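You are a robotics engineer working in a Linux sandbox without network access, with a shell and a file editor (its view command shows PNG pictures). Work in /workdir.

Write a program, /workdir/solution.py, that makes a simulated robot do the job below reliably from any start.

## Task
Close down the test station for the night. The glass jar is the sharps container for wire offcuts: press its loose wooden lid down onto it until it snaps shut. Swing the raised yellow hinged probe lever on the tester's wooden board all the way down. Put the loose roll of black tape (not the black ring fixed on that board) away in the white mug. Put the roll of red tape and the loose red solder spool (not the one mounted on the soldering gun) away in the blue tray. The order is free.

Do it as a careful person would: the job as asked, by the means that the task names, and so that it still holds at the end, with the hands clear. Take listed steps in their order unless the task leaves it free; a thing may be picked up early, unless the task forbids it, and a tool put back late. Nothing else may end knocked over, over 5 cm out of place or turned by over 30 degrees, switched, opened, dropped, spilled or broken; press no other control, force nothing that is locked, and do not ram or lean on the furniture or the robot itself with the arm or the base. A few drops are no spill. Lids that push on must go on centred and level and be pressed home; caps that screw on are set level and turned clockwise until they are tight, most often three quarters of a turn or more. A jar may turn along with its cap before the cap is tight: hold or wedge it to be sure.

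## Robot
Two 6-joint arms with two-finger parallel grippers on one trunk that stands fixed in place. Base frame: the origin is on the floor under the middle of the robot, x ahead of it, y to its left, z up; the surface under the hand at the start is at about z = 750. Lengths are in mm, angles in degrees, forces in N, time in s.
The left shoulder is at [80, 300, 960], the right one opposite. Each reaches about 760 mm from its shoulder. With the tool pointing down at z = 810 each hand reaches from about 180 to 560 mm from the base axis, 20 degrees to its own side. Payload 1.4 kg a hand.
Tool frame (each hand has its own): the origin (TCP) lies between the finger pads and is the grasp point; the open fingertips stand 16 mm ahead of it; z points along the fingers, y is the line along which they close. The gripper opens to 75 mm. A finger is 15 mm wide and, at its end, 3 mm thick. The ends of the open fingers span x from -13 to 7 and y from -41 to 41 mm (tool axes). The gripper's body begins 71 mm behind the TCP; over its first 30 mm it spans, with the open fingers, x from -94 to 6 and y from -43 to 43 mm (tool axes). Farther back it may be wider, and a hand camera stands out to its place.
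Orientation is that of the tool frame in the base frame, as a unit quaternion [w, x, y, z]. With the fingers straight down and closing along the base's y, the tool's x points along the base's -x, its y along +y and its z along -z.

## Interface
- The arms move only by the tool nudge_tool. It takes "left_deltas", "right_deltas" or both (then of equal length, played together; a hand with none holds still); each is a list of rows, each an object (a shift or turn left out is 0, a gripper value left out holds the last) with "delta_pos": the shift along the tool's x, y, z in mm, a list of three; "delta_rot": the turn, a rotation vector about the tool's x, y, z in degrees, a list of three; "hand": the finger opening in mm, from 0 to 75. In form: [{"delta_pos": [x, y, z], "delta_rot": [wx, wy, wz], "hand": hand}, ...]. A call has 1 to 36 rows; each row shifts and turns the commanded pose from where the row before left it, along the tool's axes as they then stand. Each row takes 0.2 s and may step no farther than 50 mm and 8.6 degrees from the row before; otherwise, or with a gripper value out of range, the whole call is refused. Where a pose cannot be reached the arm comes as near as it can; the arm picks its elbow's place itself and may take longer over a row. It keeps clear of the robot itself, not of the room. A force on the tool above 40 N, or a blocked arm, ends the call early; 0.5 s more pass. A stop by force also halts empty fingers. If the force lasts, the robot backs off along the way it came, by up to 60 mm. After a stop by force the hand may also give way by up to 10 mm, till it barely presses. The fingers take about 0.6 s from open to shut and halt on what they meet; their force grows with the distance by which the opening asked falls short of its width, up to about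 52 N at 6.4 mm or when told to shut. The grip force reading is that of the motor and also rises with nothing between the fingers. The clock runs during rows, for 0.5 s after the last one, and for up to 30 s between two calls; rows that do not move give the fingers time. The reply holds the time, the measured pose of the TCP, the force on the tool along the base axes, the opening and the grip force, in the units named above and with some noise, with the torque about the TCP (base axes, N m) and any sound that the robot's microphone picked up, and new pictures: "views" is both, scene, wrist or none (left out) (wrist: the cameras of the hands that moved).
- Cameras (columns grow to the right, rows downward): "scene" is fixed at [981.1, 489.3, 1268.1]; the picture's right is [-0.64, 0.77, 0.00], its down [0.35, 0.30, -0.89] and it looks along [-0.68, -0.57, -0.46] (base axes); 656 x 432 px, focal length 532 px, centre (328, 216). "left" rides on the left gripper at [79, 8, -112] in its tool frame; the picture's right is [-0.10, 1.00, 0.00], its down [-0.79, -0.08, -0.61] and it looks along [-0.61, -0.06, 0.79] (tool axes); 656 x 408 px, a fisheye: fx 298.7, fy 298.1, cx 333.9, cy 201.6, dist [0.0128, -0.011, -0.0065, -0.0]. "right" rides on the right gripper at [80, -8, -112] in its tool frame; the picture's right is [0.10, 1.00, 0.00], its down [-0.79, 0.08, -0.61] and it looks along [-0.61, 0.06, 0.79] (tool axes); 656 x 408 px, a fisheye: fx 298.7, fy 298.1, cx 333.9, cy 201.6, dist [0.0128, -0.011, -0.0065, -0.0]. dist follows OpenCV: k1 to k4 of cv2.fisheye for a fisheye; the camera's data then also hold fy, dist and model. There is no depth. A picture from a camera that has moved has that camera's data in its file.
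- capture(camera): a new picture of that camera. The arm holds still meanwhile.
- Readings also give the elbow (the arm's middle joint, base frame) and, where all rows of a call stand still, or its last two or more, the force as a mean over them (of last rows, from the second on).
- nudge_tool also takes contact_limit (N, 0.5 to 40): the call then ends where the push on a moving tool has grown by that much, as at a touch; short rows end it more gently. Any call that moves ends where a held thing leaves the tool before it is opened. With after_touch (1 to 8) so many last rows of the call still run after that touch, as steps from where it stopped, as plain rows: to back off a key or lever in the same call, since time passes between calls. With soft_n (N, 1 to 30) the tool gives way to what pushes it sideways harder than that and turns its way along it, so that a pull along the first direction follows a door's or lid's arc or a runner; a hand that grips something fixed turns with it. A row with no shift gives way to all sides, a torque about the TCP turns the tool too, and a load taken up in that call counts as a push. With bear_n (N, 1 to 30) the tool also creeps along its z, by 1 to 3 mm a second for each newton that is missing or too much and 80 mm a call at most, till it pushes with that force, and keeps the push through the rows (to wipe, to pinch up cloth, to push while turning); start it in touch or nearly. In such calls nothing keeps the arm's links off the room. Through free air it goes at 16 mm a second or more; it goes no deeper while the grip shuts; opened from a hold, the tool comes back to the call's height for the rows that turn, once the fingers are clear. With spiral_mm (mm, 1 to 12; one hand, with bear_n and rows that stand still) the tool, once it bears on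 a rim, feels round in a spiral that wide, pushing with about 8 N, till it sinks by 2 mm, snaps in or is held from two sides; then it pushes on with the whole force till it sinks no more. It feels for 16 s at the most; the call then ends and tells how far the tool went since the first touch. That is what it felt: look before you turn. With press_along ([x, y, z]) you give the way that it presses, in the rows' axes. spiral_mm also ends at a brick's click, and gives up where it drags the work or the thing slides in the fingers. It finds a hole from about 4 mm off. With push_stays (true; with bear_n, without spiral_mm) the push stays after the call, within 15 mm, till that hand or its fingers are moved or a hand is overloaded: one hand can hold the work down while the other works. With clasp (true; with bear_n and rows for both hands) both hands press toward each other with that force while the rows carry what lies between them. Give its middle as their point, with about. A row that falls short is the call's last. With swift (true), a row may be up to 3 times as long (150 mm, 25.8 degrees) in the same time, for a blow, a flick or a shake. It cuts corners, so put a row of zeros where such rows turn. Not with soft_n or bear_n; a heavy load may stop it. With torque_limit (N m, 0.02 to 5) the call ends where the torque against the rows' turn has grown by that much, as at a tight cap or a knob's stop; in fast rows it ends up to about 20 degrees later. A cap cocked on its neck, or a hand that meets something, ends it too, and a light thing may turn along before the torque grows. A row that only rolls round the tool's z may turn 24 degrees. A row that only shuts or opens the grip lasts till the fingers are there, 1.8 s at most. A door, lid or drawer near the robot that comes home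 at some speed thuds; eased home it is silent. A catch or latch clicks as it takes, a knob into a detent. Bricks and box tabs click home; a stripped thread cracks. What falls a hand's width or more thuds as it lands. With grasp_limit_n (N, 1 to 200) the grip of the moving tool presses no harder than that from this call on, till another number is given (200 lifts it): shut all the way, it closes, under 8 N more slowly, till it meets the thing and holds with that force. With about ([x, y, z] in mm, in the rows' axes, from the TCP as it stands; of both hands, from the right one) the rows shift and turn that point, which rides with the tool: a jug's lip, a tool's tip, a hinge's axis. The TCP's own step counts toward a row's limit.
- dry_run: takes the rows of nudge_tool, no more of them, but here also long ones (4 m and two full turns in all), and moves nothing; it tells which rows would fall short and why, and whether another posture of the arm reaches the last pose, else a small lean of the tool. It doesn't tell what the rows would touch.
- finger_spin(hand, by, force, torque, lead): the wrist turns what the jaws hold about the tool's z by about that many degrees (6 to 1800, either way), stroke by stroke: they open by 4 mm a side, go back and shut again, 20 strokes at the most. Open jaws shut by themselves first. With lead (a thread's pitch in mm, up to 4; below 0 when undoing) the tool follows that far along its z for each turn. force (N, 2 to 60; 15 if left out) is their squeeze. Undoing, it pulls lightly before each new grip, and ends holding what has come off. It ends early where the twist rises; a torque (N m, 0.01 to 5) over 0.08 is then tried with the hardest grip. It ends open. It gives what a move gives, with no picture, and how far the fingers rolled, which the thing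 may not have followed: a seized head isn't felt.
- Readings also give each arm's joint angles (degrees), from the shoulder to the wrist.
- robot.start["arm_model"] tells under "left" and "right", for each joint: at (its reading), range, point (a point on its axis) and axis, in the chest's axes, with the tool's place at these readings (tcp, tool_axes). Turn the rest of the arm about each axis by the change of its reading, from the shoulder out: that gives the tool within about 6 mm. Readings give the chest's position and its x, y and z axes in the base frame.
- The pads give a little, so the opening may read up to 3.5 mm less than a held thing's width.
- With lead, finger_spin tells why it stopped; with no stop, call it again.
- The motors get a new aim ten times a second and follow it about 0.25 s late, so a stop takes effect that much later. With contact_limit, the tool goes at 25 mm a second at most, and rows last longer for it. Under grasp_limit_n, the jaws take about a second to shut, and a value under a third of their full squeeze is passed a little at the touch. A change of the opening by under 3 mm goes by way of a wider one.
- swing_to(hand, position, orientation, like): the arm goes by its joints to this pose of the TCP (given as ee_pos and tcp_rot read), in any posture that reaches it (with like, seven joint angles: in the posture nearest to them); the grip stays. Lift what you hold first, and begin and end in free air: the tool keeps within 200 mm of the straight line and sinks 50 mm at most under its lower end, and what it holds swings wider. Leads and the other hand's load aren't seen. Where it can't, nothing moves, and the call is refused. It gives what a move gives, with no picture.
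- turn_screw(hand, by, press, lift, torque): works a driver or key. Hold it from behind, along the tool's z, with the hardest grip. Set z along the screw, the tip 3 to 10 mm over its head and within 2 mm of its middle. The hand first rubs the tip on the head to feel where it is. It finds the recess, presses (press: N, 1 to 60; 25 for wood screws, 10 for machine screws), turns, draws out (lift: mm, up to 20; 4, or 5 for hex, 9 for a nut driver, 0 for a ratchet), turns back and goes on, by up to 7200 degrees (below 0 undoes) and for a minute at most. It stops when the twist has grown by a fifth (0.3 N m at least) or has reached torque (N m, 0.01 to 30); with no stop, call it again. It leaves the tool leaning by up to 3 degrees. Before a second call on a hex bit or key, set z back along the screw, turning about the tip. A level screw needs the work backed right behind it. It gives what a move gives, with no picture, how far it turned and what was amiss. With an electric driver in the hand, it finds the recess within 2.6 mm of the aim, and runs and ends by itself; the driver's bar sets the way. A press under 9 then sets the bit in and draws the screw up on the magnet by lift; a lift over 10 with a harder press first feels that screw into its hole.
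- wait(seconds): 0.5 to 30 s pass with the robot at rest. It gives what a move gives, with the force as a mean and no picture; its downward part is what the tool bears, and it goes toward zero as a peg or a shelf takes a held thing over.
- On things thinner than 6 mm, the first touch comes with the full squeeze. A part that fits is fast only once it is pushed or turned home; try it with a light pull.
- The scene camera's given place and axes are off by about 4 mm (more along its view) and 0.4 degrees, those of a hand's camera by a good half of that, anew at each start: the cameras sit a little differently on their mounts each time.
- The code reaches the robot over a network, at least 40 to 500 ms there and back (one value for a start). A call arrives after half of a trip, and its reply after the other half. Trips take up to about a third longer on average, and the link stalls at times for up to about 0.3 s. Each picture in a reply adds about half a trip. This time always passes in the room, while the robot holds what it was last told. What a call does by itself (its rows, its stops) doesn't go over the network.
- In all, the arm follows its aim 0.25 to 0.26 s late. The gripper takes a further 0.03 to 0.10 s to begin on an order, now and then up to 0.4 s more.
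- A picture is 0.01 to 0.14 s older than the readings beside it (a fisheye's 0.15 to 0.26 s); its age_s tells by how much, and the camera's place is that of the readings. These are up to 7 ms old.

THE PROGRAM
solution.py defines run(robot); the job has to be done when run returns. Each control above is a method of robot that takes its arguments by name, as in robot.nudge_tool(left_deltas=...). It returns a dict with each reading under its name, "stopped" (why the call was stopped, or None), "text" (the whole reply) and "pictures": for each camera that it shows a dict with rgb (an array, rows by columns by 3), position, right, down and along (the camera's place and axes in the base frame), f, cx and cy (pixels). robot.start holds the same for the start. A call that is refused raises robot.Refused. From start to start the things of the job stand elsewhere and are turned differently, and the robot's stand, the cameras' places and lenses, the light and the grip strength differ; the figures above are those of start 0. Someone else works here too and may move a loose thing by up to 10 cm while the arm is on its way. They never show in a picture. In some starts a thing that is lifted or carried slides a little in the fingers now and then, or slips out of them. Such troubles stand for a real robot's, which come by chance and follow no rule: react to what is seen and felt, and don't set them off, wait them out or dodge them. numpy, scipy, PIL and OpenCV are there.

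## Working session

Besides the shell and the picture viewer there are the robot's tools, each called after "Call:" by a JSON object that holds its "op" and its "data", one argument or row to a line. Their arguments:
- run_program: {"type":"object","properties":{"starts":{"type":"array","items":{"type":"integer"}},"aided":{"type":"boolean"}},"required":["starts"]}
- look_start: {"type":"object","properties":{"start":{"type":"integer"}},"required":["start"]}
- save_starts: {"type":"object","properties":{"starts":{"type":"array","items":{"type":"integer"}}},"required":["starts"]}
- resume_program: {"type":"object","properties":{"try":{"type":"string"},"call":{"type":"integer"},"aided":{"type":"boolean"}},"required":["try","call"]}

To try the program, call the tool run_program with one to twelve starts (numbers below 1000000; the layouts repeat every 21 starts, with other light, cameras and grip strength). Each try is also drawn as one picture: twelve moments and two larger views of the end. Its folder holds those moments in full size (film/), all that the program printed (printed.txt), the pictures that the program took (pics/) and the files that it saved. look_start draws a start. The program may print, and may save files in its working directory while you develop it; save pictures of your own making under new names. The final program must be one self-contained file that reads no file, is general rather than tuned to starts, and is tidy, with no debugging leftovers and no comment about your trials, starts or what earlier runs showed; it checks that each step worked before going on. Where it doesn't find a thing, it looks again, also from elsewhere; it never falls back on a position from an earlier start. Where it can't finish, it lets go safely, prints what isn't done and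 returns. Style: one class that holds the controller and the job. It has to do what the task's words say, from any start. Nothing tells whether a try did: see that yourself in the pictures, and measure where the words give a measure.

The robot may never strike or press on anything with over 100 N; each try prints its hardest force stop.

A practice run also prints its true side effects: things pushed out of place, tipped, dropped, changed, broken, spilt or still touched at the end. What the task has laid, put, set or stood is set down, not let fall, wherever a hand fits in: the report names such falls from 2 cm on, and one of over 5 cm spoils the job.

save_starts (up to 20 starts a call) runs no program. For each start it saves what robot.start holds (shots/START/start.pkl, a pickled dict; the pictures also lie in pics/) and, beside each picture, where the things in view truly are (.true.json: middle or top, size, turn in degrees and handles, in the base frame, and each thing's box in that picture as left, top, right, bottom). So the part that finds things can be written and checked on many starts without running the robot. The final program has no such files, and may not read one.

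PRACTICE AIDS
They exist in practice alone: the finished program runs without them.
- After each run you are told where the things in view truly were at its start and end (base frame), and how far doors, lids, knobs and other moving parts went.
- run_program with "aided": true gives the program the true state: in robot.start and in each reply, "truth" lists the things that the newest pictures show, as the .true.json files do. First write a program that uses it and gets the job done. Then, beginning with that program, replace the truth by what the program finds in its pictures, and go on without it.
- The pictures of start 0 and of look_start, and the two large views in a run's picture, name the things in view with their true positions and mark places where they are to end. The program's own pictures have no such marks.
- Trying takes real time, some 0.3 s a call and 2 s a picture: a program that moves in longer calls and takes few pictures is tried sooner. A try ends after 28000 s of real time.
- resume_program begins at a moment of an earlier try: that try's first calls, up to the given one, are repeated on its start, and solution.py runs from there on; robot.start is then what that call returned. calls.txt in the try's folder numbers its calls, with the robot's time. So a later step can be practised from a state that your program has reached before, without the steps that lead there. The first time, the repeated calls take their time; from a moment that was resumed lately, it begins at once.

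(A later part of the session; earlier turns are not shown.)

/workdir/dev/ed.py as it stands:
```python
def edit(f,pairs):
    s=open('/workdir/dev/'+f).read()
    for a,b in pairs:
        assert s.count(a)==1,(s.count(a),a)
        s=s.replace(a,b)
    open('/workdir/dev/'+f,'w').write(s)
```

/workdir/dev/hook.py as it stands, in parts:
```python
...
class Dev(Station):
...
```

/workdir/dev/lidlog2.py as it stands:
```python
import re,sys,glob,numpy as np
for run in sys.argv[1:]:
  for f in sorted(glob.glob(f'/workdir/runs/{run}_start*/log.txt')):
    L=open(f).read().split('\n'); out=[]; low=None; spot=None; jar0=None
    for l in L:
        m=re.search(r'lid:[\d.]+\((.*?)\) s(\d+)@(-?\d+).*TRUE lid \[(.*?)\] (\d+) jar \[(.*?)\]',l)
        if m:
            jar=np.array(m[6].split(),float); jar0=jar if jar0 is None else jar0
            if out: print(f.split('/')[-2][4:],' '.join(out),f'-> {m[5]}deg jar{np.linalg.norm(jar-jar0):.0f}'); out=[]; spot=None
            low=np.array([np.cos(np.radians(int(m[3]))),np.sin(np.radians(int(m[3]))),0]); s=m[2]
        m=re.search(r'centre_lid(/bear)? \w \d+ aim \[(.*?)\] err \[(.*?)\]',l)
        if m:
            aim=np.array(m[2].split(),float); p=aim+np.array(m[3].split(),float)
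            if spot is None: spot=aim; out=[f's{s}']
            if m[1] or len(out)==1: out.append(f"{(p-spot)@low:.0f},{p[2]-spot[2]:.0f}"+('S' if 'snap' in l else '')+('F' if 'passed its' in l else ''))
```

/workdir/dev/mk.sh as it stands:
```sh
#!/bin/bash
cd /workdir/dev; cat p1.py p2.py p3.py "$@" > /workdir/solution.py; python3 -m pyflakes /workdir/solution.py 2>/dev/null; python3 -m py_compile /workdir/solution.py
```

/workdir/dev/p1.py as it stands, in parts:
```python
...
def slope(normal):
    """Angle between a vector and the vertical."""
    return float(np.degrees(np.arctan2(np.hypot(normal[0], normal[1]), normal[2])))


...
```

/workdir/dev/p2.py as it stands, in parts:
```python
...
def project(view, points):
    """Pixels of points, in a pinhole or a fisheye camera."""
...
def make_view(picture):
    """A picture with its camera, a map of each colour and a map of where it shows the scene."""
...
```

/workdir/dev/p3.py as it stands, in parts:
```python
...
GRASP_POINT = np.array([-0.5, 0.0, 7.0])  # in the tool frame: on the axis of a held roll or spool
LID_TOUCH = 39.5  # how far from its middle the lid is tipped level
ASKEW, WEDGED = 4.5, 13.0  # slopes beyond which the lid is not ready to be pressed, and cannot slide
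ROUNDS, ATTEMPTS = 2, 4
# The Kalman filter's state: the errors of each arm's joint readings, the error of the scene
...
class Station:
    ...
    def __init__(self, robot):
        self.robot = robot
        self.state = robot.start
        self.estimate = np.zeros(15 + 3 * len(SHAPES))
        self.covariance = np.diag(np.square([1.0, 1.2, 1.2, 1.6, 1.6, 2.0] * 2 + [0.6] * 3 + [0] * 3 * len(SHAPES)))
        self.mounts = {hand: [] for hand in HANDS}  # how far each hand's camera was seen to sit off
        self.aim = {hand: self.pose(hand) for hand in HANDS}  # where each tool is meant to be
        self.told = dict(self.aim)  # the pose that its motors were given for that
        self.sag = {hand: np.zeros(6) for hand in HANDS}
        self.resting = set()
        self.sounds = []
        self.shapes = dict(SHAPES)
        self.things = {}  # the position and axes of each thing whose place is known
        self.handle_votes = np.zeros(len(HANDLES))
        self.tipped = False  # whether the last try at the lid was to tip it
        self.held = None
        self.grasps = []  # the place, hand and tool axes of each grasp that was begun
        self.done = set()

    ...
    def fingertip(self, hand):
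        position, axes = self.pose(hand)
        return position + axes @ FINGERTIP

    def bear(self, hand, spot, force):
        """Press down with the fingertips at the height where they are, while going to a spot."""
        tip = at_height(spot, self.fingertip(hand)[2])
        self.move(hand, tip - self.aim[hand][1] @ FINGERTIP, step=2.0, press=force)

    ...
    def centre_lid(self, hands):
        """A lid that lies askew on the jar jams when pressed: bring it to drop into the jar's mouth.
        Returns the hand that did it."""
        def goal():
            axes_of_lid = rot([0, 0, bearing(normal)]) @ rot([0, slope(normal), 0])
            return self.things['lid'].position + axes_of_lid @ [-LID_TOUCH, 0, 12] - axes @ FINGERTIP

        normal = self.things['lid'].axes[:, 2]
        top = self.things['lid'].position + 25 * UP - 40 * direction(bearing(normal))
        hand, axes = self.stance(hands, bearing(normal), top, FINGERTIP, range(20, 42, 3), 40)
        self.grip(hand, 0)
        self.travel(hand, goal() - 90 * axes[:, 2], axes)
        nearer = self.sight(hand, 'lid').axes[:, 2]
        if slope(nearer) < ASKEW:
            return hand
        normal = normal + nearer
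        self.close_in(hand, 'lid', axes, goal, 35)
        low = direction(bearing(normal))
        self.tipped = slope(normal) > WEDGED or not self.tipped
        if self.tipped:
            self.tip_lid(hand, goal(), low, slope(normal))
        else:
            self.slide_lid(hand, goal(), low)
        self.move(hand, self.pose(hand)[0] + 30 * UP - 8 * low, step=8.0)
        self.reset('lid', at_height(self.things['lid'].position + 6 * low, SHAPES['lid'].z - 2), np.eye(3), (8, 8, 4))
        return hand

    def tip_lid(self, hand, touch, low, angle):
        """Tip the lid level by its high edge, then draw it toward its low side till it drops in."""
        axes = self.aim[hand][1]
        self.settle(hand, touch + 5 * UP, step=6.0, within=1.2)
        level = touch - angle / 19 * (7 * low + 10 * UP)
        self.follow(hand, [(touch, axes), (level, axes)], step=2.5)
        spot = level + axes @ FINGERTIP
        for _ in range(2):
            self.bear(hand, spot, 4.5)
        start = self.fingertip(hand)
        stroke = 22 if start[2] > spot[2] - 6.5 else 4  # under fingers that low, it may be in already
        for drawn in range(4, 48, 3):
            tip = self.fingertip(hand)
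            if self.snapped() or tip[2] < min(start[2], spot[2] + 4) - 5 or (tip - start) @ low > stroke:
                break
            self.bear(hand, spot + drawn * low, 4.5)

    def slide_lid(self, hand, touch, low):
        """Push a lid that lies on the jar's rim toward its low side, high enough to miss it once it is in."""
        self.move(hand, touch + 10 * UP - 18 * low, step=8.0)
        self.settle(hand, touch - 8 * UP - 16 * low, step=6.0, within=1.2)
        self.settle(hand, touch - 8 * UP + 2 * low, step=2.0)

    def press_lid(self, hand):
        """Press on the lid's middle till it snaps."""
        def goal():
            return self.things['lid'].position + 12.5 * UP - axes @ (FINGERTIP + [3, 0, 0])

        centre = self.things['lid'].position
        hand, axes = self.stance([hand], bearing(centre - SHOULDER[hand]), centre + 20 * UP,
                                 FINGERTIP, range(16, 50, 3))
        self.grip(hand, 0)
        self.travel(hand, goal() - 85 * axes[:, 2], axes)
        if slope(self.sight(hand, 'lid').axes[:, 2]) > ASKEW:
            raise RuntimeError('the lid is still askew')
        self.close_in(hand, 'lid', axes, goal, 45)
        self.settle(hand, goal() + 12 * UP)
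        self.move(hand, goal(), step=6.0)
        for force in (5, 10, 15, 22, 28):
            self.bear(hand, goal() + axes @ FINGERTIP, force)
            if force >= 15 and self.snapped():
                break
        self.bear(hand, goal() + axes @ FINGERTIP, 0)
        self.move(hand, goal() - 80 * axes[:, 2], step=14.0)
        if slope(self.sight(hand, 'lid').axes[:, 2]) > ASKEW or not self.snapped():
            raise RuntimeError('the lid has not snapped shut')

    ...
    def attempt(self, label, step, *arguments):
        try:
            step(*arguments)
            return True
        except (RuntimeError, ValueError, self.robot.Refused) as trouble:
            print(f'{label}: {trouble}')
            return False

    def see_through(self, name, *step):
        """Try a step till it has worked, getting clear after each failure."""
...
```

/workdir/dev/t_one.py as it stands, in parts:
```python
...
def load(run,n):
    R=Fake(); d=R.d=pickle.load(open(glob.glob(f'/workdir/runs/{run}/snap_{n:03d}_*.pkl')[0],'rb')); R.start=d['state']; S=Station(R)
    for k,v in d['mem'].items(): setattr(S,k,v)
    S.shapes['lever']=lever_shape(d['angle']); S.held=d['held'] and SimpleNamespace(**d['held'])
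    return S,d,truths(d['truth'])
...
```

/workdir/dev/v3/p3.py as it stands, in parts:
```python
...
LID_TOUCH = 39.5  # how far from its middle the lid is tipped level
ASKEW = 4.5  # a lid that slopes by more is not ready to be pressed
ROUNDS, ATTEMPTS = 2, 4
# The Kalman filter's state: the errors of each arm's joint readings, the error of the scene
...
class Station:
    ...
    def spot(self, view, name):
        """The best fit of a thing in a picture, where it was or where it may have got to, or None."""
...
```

Call:
{"op": "resume_program", "data": {
  "try": "024_start79",
  "call": 36,
  "aided": true
}}

```text
start 79: the program ran to its end; ended at 125 s after 40 calls; force stops 0; side effects: none; picture: runs/027_start79/film.png
truly, at the start (base frame, mm): glass storage jar middle [495.0, -28.0, 792.0], turned -135.0 degrees; probe lever middle [534.0, -246.0, 823.0], turned to 95.0 degrees (shut 0.0, open 95.0); insulating tape middle [547.0, 132.0, 759.0], turned -45.0 degrees; mug middle [646.0, 81.0, 797.0], turned 137.0 degrees; solder spool middle [448.0, 118.0, 764.0], turned -59.0 degrees; blue tray middle [313.0, -76.0, 765.0], turned -146.0 degrees; insulating tape middle [368.0, 52.0, 759.0], turned 137.0 degrees; kitchen scale middle [226.0, -247.0, 759.0], turned -135.0 degrees; lid middle [492.0, -32.0, 844.0], turned -135.0 degrees; led tester cord middle [514.0, -343.0, 776.0]; soldering gun plug middle [455.0, 125.0, 665.0], turned -135.0 degrees; test button middle [625.0, -206.0, 817.0], slid to -0.0 (shut 0.0, open 4.0)
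truly, at the end (base frame, mm): glass storage jar middle [503.0, -19.0, 792.0], turned -135.0 degrees; probe lever middle [534.0, -246.0, 823.0], turned to 95.0 degrees (shut 0.0, open 95.0); insulating tape middle [547.0, 132.0, 759.0], turned -45.0 degrees; mug middle [646.0, 81.0, 797.0], turned 137.0 degrees; solder spool middle [448.0, 118.0, 764.0], turned -59.0 degrees; blue tray middle [313.0, -76.0, 765.0], turned -146.0 degrees; insulating tape middle [368.0, 52.0, 759.0], turned 137.0 degrees; lid middle [503.0, -19.0, 837.0], turned -142.0 degrees; test button middle [625.0, -206.0, 817.0], slid to -0.0 (shut 0.0, open 4.0); voltage dial middle [660.0, -177.0, 820.0], turned to 0.0 degrees (shut -40.0, open 40.0); tester power switch middle [700.0, -134.0, 818.0], slid to 0.0 (shut 0.0, open 12.0); soldering gun plug middle [455.0, 125.0, 665.0], turned -135.0 degrees; fume fan cord middle [576.0, -314.0, 761.0]; led tester cord middle [514.0, -343.0, 776.0]; steel wool middle [771.0, 99.0, 768.0], turned -135.0 degrees; steel dish middle [771.0, 99.0, 759.0], turned -135.0 degrees
truly, parts that move: probe lever turns from 0 (shut) to 95 (open) degrees: 95 at the start, 95 to 95 on the way, 95 at the end; test button slides from 0 (shut) to 4 (open) mm: -0 at the start, -0 to -0 on the way, -0 at the end; voltage dial turns from -40 (shut) to 40 (open) degrees: 0 at the start, 0 to 0 on the way, 0 at the end; tester power switch slides from 0 (shut) to 12 (open) mm: 0 at the start, 0 to 0 on the way, 0 at the end; top bench drawer unit drawer slides from 0 (shut) to 315 (open) mm: 0 at the start, 0 to 0 on the way, 0 at the end; pliers handle turns from 0 (shut) to 32 (open) degrees: 17 at the start, 17 to 17 on the way, 17 at the end
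```

```bash
cd /workdir/runs; for r in 026_start86 027_start79; do grep -h "slide_lid\|TRUE\|tip_lid" $r/log.txt | sed 's/LOOK \([0-9]*\).*lid:/LOOK \1 lid:/; s/close_lid\///; s/tray:[^ ]* //; s/lever:[^ ]* //' | grep -v "scene\|/bear" | cut -c1-130; echo; done | head -60
```

```text
[70] LOOK 3 lid:0.83(2,2,-0) s11@34 TRUE lid [492. -30. 842.] 9 jar [495. -28. 792.]
[76] LOOK 4 lid:0.68(1,1,-0) s8@31 TRUE lid [492. -30. 842.] 9 jar [495. -28. 792.]
[80] LOOK 5 lid:0.64(-1,-0,-0) s8@29 TRUE lid [492. -30. 842.] 9 jar [495. -28. 792.]
[83] centre_lid/slide_lid r 3 aim [442.2 -62.3 885.9] err [ 0.2 -0.1  1.1] w 0.0
[85] centre_lid/slide_lid/settle r 4 aim [443.9 -61.2 867.9] err [-0.3  0.   0.5] w 0.0
[88] centre_lid/slide_lid/settle r 10 aim [459.  -51.4 867.9] err [-4.6 -4.5  1.3] w 0.0
[88] centre_lid/slide_lid/settle r 1 aim [459.  -51.4 867.9] err [-0.3 -0.6  1.4] w 0.0
[93] LOOK 6 lid:0.61(-3,-1,-0) s7@30 TRUE lid [507. -21. 842.] 9 jar [509. -19. 792.]
[98] LOOK 7 lid:0.83(-3,-1,-0) s11@34 TRUE lid [507. -21. 842.] 9 jar [509. -19. 792.]
[104] LOOK 8 lid:0.69(-3,-1,0) s8@30 TRUE lid [507. -21. 842.] 9 jar [509. -19. 792.]
[111] LOOK 9 lid:0.65(-3,-1,0) s8@28 TRUE lid [507. -21. 842.] 9 jar [509. -19. 792.]
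[115] centre_lid/tip_lid/settle r 6 aim [469.4 -44.1 881.4] err [-3.2 -1.7 -2.4] w 0.0
[116] centre_lid/tip_lid/settle r 1 aim [469.4 -44.1 881.4] err [-0.8 -0.4 -0.2] w 0.0
[118] centre_lid/tip_lid r 6 aim [466.5 -45.9 871.4] err [6.  3.7 8.7] w 0.0
[135] LOOK 10 lid:0.64(-1,-1,-2) s7@29 TRUE lid [507. -20. 842.] 9 jar [510. -19. 792.]
[142] LOOK 11 lid:0.83(-1,-1,-1) s11@34 TRUE lid [507. -20. 842.] 9 jar [510. -19. 792.]
[148] LOOK 12 lid:0.68(-2,-1,-1) s8@30 TRUE lid [507. -20. 842.] 9 jar [510. -19. 792.]
[153] LOOK 13 lid:0.64(-2,-1,-1) s8@29 TRUE lid [507. -20. 842.] 9 jar [510. -19. 792.]
[157] centre_lid/slide_lid r 3 aim [455.1 -52.3 885.4] err [-0.3 -0.3  1.5] w 0.0
[158] centre_lid/slide_lid/settle r 4 aim [456.8 -51.3 867.4] err [-0.8 -0.6 -0. ] w 0.0
[161] centre_lid/slide_lid/settle r 9 aim [472.1 -41.7 867.4] err [-4.5 -3.1  0.9] w 0.0
[162] centre_lid/slide_lid/settle r 1 aim [472.1 -41.7 867.4] err [-2.5 -1.4  1.9] w 0.0
[163] centre_lid/slide_lid/settle r 1 aim [472.1 -41.7 867.4] err [-0.2 -0.6  1.5] w 0.0
[167] LOOK 14 lid:0.66(-3,-2,-1) s7@30 TRUE lid [522. -11. 842.] 9 jar [524.  -9. 792.]
[174] LOOK 15 lid:0.82(-3,-1,-1) s9@36 TRUE lid [522. -11. 842.] 9 jar [524.  -9. 792.]
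[179] LOOK 16 lid:0.68(-4,-1,-0) s8@32 TRUE lid [522. -11. 842.] 9 jar [524.  -9. 792.]
[185] LOOK 17 lid:0.64(-4,-1,0) s8@29 TRUE lid [522. -11. 842.] 9 jar [524.  -9. 792.]
[190] centre_lid/tip_lid/settle r 6 aim [484.6 -35.3 880.5] err [-2.1 -2.1 -1.6] w 0.0
[191] centre_lid/tip_lid/settle r 1 aim [484.6 -35.3 880.5] err [-0.7 -0.7  0.3] w 0.0
[193] centre_lid/tip_lid r 6 aim [481.9 -37.1 871. ] err [1.7 1.2 9.4] w 0.0
[207] LOOK 18 lid:0.67(-5,-3,2) s1@11 TRUE lid [532.  -4. 838.] 0 jar [532.  -5. 792.]
[212] LOOK 19 lid:0.56(-4,-3,2) s1@-13 TRUE lid [532.  -4. 838.] 0 jar [532.  -5. 792.]
[224] LOOK 20 lid:0.66(-5,-2,2) s1@-28 TRUE lid [532.  -5. 838.] 0 jar [532.  -5. 792.]

[77] LOOK 3 lid:0.76(-1,-2,-1) s11@51 TRUE lid [493. -31. 842.] 11 jar [495. -28. 792.]
[83] LOOK 4 lid:0.69(-3,-2,-1) s10@45 TRUE lid [493. -31. 842.] 11 jar [495. -28. 792.]
[87] LOOK 5 lid:0.65(-4,-3,-1) s10@40 TRUE lid [493. -31. 842.] 11 jar [495. -28. 792.]
[90] centre_lid/slide_lid r 3 aim [450.  -77.1 885.9] err [ 0.2 -0.7  0.6] w 0.0
[92] centre_lid/slide_lid/settle r 4 aim [451.4 -75.6 867.9] err [1.  0.3 5.6] w 0.0
[93] centre_lid/slide_lid/settle r 1 aim [451.4 -75.6 867.9] err [1.6 0.6 4. ] w 0.0
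[94] centre_lid/slide_lid/settle r 1 aim [451.4 -75.6 867.9] err [-1.1 -0.4 -2.5] w 0.0
[95] centre_lid/slide_lid/settle r 1 aim [451.4 -75.6 867.9] err [-1.2 -1.  -2.3] w 0.0
[98] centre_lid/slide_lid/settle r 10 aim [463.4 -62.3 867.9] err [-5.5 -6.1 -7.4] w 0.0
[99] centre_lid/slide_lid/settle r 1 aim [463.4 -62.3 867.9] err [1.4 1.5 0.2] w 0.0
[100] centre_lid/slide_lid/settle r 1 aim [463.4 -62.3 867.9] err [2.  2.3 3.6] w 0.0
[102] centre_lid/slide_lid/settle r 1 aim [463.4 -62.3 867.9] err [ 1.4  1.  -1.4] w 0.0
[107] LOOK 6 lid:0.61(-6,-5,2) s1@0 TRUE lid [504. -19. 838.] 0 jar [503. -19. 792.]
[111] LOOK 7 lid:0.51(-5,-5,2) s1@5 TRUE lid [504. -19. 838.] 0 jar [503. -19. 792.]
[125] LOOK 8 lid:0.56(-4,-5,3) s1@-5 TRUE lid [503. -19. 837.] 0 jar [503. -19. 792.]
```

```bash
cd /workdir/dev; python3 - <<'E'
import pickle,glob,cv2,numpy as np
from replay import *
ims=[]
for run,n in (('025_start86',3),('025_start86',7)):
    d=pickle.load(open(glob.glob(f'/workdir/runs/{run}/snap_{n:03d}_*.pkl')[0],'rb')); v=make_view(d['pic']); c=project(v,np.array([495,-28,825.])).astype(int)
    ims.append(cv2.resize(d['pic']['rgb'][c[1]-40:c[1]+40,c[0]-40:c[0]+40],(400,400),interpolation=cv2.INTER_CUBIC))
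    print([t for t in d['truth'] if t['name'] in('lid','glass storage jar')])
for run,n in (('025_start86',9),('025_start86',24)):
    d=pickle.load(open(glob.glob(f'/workdir/runs/{run}/snap_{n:03d}_*.pkl')[0],'rb')); v=make_view(d['pic']); c=project(v,np.array([495,-28,825.])).astype(int); w=80 if n==9 else 50
    ims.append(cv2.resize(d['pic']['rgb'][max(0,c[1]-w):c[1]+w,c[0]-w:c[0]+w],(400,400),interpolation=cv2.INTER_CUBIC))
cv2.imwrite('z.png',np.hstack(ims)[:,:,::-1])
E
```

```text
[{'name': 'glass storage jar', 'centre': [495.0, -28.0, 792.0], 'size': [90.0, 90.0, 84.0], 'yaw': -135.0, 'tilt': 0, 'foot_top_z': [750.0, 834.0]}, {'name': 'lid', 'centre': [492.0, -32.0, 844.0], 'size': [90.0, 90.0, 25.0], 'yaw': -135.0, 'tilt': 19, 'foot_top_z': [817.0, 871.0]}]
[{'name': 'glass storage jar', 'centre': [495.0, -28.0, 792.0], 'size': [90.0, 90.0, 84.0], 'yaw': -135.0, 'tilt': 0, 'foot_top_z': [750.0, 834.0]}, {'name': 'lid', 'centre': [492.0, -30.0, 842.0], 'size': [90.0, 90.0, 25.0], 'yaw': -135.0, 'tilt': 9, 'foot_top_z': [821.0, 863.0]}]
```

View /workdir/dev/z.png

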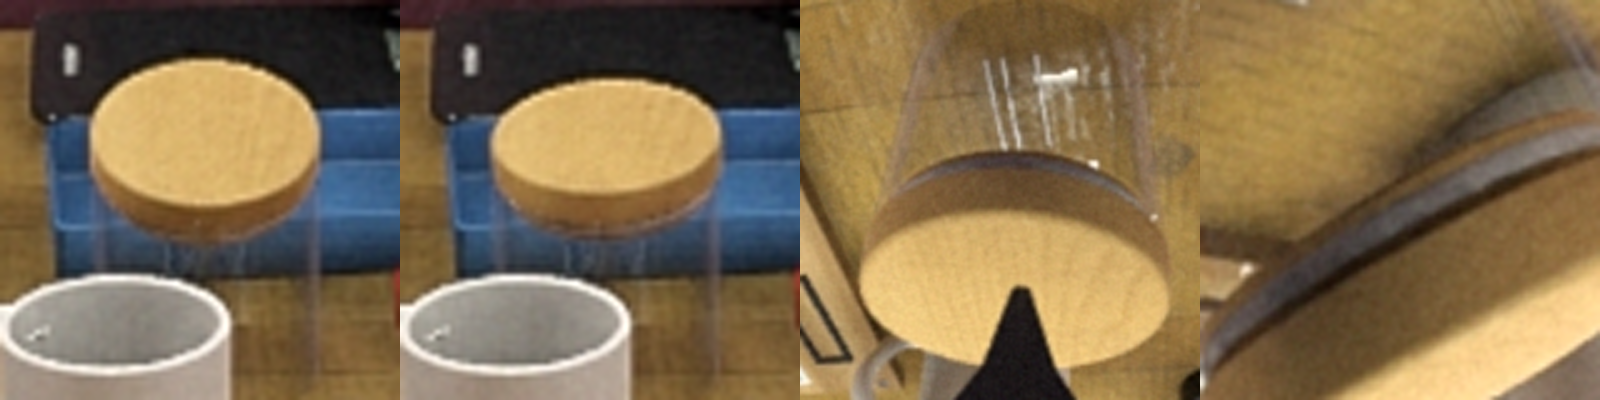

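```bash
cd /workdir/dev; cat > /tmp/e.py <<'E'
import sys; sys.path.insert(0,'/workdir/dev')
from ed import edit
s=open('/workdir/dev/p3.py').read()
a=s.index('    def slide_lid('); b=s.index('    def press_lid(')
open('/workdir/dev/p3.py','w').write(s[:a]+s[b:])
edit('p3.py',[('''LID_TOUCH = 39.5  # how far from its middle the lid is tipped level
ASKEW, WEDGED = 4.5, 13.0  # slopes beyond which the lid is not ready to be pressed, and cannot slide
''','''ASKEW = 4.5  # a lid that slopes by more is not ready to be pressed
'''),('''        self.tipped = False  # whether the last try at the lid was to tip it
''','''        self.lid_touch = 39.5  # how far from its middle the lid is tipped level
'''),('[-LID_TOUCH, 0, 12]','[-self.lid_touch, 0, 12]'),
('''        self.tipped = slope(normal) > WEDGED or not self.tipped
        if self.tipped:
            self.tip_lid(hand, goal(), low, slope(normal))
        else:
            self.slide_lid(hand, goal(), low)
''','''        self.tip_lid(hand, goal(), low, slope(normal))
'''),
('''            self.bear(hand, spot + drawn * low, 4.5)
''','''            self.bear(hand, spot + drawn * low, 4.5)
        # If the lid is not in now, fingers that stayed high slid over its top, and others off its edge.
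        self.lid_touch += 2.5 if self.fingertip(hand)[2] > spot[2] - 1 else -2.5
''')])
E
python3 /tmp/e.py
cat > e11.py <<'E'
def run(robot):
    s=Dev(robot); s.lid_touch+=2.5; s.attempt('survey',s.inspect); s.see_through('lid',s.close_lid)
E
./mk.sh hook.py e11.py; sed -i 's/centre_lid(\/bear)? /tip_lid(\/bear)? /' lidlog2.py
```

```text
(no output)
```

Call:
{"op": "resume_program", "data": {
  "try": "025_start86",
  "call": 34,
  "aided": true
}}

```text
start 86: the program ran to its end; ended at 121 s after 45 calls; force stops 0; side effects: none; picture: runs/028_start86/film.png
truly, at the start (base frame, mm): glass storage jar middle [495.0, -28.0, 792.0], turned -135.0 degrees; probe lever middle [534.0, -246.0, 823.0], turned to 95.0 degrees (shut 0.0, open 95.0); insulating tape middle [586.0, 193.0, 759.0], turned 158.0 degrees; mug middle [634.0, 38.0, 797.0], turned -88.0 degrees; solder spool middle [445.0, 103.0, 764.0], turned 10.0 degrees; blue tray middle [361.0, -119.0, 765.0], turned -133.0 degrees; insulating tape middle [385.0, 19.0, 759.0], turned -43.0 degrees; led tester cord middle [514.0, -343.0, 776.0]; led tester plug middle [516.0, -460.0, 787.0], turned -135.0 degrees; fume fan cord middle [576.0, -314.0, 761.0]; kitchen scale middle [226.0, -247.0, 759.0], turned -135.0 degrees; fume fan plug middle [445.0, -530.0, 787.0], turned -135.0 degrees; test button middle [625.0, -206.0, 817.0], slid to -0.0 (shut 0.0, open 4.0); gun power switch middle [664.0, 307.0, 786.0], slid to 8.0 (shut 0.0, open 8.0); soldering gun plug middle [455.0, 125.0, 665.0], turned -135.0 degrees; lid middle [492.0, -32.0, 844.0], turned -135.0 degrees
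truly, at the end (base frame, mm): glass storage jar middle [495.0, -28.0, 792.0], turned -135.0 degrees; probe lever middle [534.0, -246.0, 823.0], turned to 95.0 degrees (shut 0.0, open 95.0); insulating tape middle [586.0, 193.0, 759.0], turned 158.0 degrees; mug middle [634.0, 38.0, 797.0], turned -88.0 degrees; solder spool middle [445.0, 103.0, 764.0], turned 10.0 degrees; blue tray middle [361.0, -119.0, 765.0], turned -133.0 degrees; insulating tape middle [385.0, 19.0, 759.0], turned -43.0 degrees; lid middle [495.0, -28.0, 837.0], turned -135.0 degrees; test button middle [625.0, -206.0, 817.0], slid to -0.0 (shut 0.0, open 4.0); voltage dial middle [660.0, -177.0, 820.0], turned to 0.0 degrees (shut -40.0, open 40.0); tester power switch middle [700.0, -134.0, 818.0], slid to 0.0 (shut 0.0, open 12.0); soldering gun plug middle [455.0, 125.0, 665.0], turned -135.0 degrees; fume fan cord middle [576.0, -314.0, 761.0]; led tester cord middle [514.0, -343.0, 776.0]; steel wool middle [771.0, 99.0, 768.0], turned -135.0 degrees; steel dish middle [771.0, 99.0, 759.0], turned -135.0 degrees
truly, parts that move: probe lever turns from 0 (shut) to 95 (open) degrees: 95 at the start, 95 to 95 on the way, 95 at the end; test button slides from 0 (shut) to 4 (open) mm: -0 at the start, -0 to -0 on the way, -0 at the end; gun power switch slides from 0 (shut) to 8 (open) mm: 8 at the start, 8 to 8 on the way, 8 at the end; voltage dial turns from -40 (shut) to 40 (open) degrees: 0 at the start, 0 to 0 on the way, 0 at the end; tester power switch slides from 0 (shut) to 12 (open) mm: 0 at the start, 0 to 0 on the way, 0 at the end
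```

Call:
{"op": "resume_program", "data": {
  "try": "024_start79",
  "call": 36,
  "aided": true
}}

```text
start 79: the program ran to its end; ended at 124 s after 37 calls; force stops 0; side effects: none; picture: runs/029_start79/film.png
truly, at the start (base frame, mm): glass storage jar middle [495.0, -28.0, 792.0], turned -135.0 degrees; probe lever middle [534.0, -246.0, 823.0], turned to 95.0 degrees (shut 0.0, open 95.0); insulating tape middle [547.0, 132.0, 759.0], turned -45.0 degrees; mug middle [646.0, 81.0, 797.0], turned 137.0 degrees; solder spool middle [448.0, 118.0, 764.0], turned -59.0 degrees; blue tray middle [313.0, -76.0, 765.0], turned -146.0 degrees; insulating tape middle [368.0, 52.0, 759.0], turned 137.0 degrees; kitchen scale middle [226.0, -247.0, 759.0], turned -135.0 degrees; lid middle [492.0, -32.0, 844.0], turned -135.0 degrees; led tester cord middle [514.0, -343.0, 776.0]; soldering gun plug middle [455.0, 125.0, 665.0], turned -135.0 degrees; test button middle [625.0, -206.0, 817.0], slid to -0.0 (shut 0.0, open 4.0)
truly, at the end (base frame, mm): glass storage jar middle [495.0, -28.0, 792.0], turned -135.0 degrees; probe lever middle [534.0, -246.0, 823.0], turned to 95.0 degrees (shut 0.0, open 95.0); insulating tape middle [547.0, 132.0, 759.0], turned -45.0 degrees; mug middle [646.0, 81.0, 797.0], turned 137.0 degrees; solder spool middle [448.0, 118.0, 764.0], turned -59.0 degrees; blue tray middle [313.0, -76.0, 765.0], turned -146.0 degrees; insulating tape middle [368.0, 52.0, 759.0], turned 137.0 degrees; lid middle [496.0, -28.0, 838.0], turned -137.0 degrees; test button middle [625.0, -206.0, 817.0], slid to -0.0 (shut 0.0, open 4.0); voltage dial middle [660.0, -177.0, 820.0], turned to 0.0 degrees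 (shut -40.0, open 40.0); tester power switch middle [700.0, -134.0, 818.0], slid to 0.0 (shut 0.0, open 12.0); soldering gun plug middle [455.0, 125.0, 665.0], turned -135.0 degrees; fume fan cord middle [576.0, -314.0, 761.0]; led tester cord middle [514.0, -343.0, 776.0]; steel wool middle [771.0, 99.0, 768.0], turned -135.0 degrees; steel dish middle [771.0, 99.0, 759.0], turned -135.0 degrees
truly, parts that move: probe lever turns from 0 (shut) to 95 (open) degrees: 95 at the start, 95 to 95 on the way, 95 at the end; test button slides from 0 (shut) to 4 (open) mm: -0 at the start, -0 to -0 on the way, -0 at the end; voltage dial turns from -40 (shut) to 40 (open) degrees: 0 at the start, 0 to 0 on the way, 0 at the end; tester power switch slides from 0 (shut) to 12 (open) mm: 0 at the start, 0 to 0 on the way, 0 at the end
```

Call:
{"op": "resume_program", "data": {
  "try": "022_start68",
  "call": 37,
  "aided": true
}}

```text
start 68: the program ran to its end; ended at 113 s after 45 calls; force stops 0; side effects: none; picture: runs/030_start68/film.png
truly, at the start (base frame, mm): glass storage jar middle [495.0, -28.0, 792.0], turned -135.0 degrees; probe lever middle [534.0, -246.0, 823.0], turned to 95.0 degrees (shut 0.0, open 95.0); insulating tape middle [538.0, 165.0, 759.0], turned -131.0 degrees; mug middle [584.0, 47.0, 797.0], turned -64.0 degrees; solder spool middle [468.0, 110.0, 764.0], turned 158.0 degrees; blue tray middle [316.0, -62.0, 765.0], turned 46.0 degrees; insulating tape middle [386.0, 48.0, 759.0], turned 34.0 degrees; led tester cord middle [514.0, -343.0, 776.0]; led tester plug middle [516.0, -460.0, 787.0], turned -135.0 degrees; fume fan cord middle [576.0, -314.0, 761.0]; kitchen scale middle [226.0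, -247.0, 759.0], turned -135.0 degrees; fume fan plug middle [445.0, -530.0, 787.0], turned -135.0 degrees; test button middle [625.0, -206.0, 817.0], slid to -0.0 (shut 0.0, open 4.0); gun power switch middle [664.0, 307.0, 786.0], slid to 8.0 (shut 0.0, open 8.0); soldering gun plug middle [455.0, 125.0, 665.0], turned -135.0 degrees; lid middle [492.0, -32.0, 844.0], turned -135.0 degrees
truly, at the end (base frame, mm): glass storage jar middle [495.0, -28.0, 792.0], turned -135.0 degrees; probe lever middle [534.0, -246.0, 823.0], turned to 95.0 degrees (shut 0.0, open 95.0); insulating tape middle [538.0, 165.0, 759.0], turned -131.0 degrees; mug middle [584.0, 47.0, 797.0], turned -64.0 degrees; solder spool middle [468.0, 110.0, 764.0], turned 158.0 degrees; blue tray middle [316.0, -62.0, 765.0], turned 46.0 degrees; insulating tape middle [386.0, 48.0, 759.0], turned 34.0 degrees; lid middle [496.0, -27.0, 838.0], turned -136.0 degrees; test button middle [625.0, -206.0, 817.0], slid to -0.0 (shut 0.0, open 4.0); voltage dial middle [660.0, -177.0, 820.0], turned to 0.0 degrees (shut -40.0, open 40.0); tester power switch middle [700.0, -134.0, 818.0], slid to 0.0 (shut 0.0, open 12.0); soldering gun plug middle [455.0, 125.0, 665.0], turned -135.0 degrees; fume fan cord middle [576.0, -314.0, 761.0]; led tester cord middle [514.0, -343.0, 776.0]; steel wool middle [771.0, 99.0, 768.0], turned -135.0 degrees; steel dish middle [771.0, 99.0, 759.0], turned -135.0 degrees
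truly, parts that move: probe lever turns from 0 (shut) to 95 (open) degrees: 95 at the start, 95 to 95 on the way, 95 at the end; test button slides from 0 (shut) to 4 (open) mm: -0 at the start, -0 to -0 on the way, -0 at the end; gun power switch slides from 0 (shut) to 8 (open) mm: 8 at the start, 8 to 8 on the way, 8 at the end; voltage dial turns from -40 (shut) to 40 (open) degrees: 0 at the start, 0 to 0 on the way, 0 at the end; tester power switch slides from 0 (shut) to 12 (open) mm: 0 at the start, 0 to 0 on the way, 0 at the end; pliers handle turns from 0 (shut) to 32 (open) degrees: 17 at the start, 17 to 17 on the way, 17 at the end
```

```bash
cd /workdir/dev; python3 lidlog2.py 028 029 030
```

```text
start86 s8 5,9 -1,7 -6,4 -5,4 -5,4 -4,4 -4,4 0,-6 -> 0deg jar0
start79 s10 4,7 -10,-4 -10,-8 -8,-9 -6,-9 -5,-8 -> 0deg jar0
start68 s6 1,7 -1,5 -2,4 1,4 1,3 2,3 2,3 3,3 3,3 5,3 12,-6 -> 0deg jar0
```

```bash
cd /workdir/dev; ./mk.sh; wc -l ../solution.py; grep -n "open(\|pickle\|truth" ../solution.py; cp ../solution.py final_a.py
```

```text
1191 ../solution.py
```

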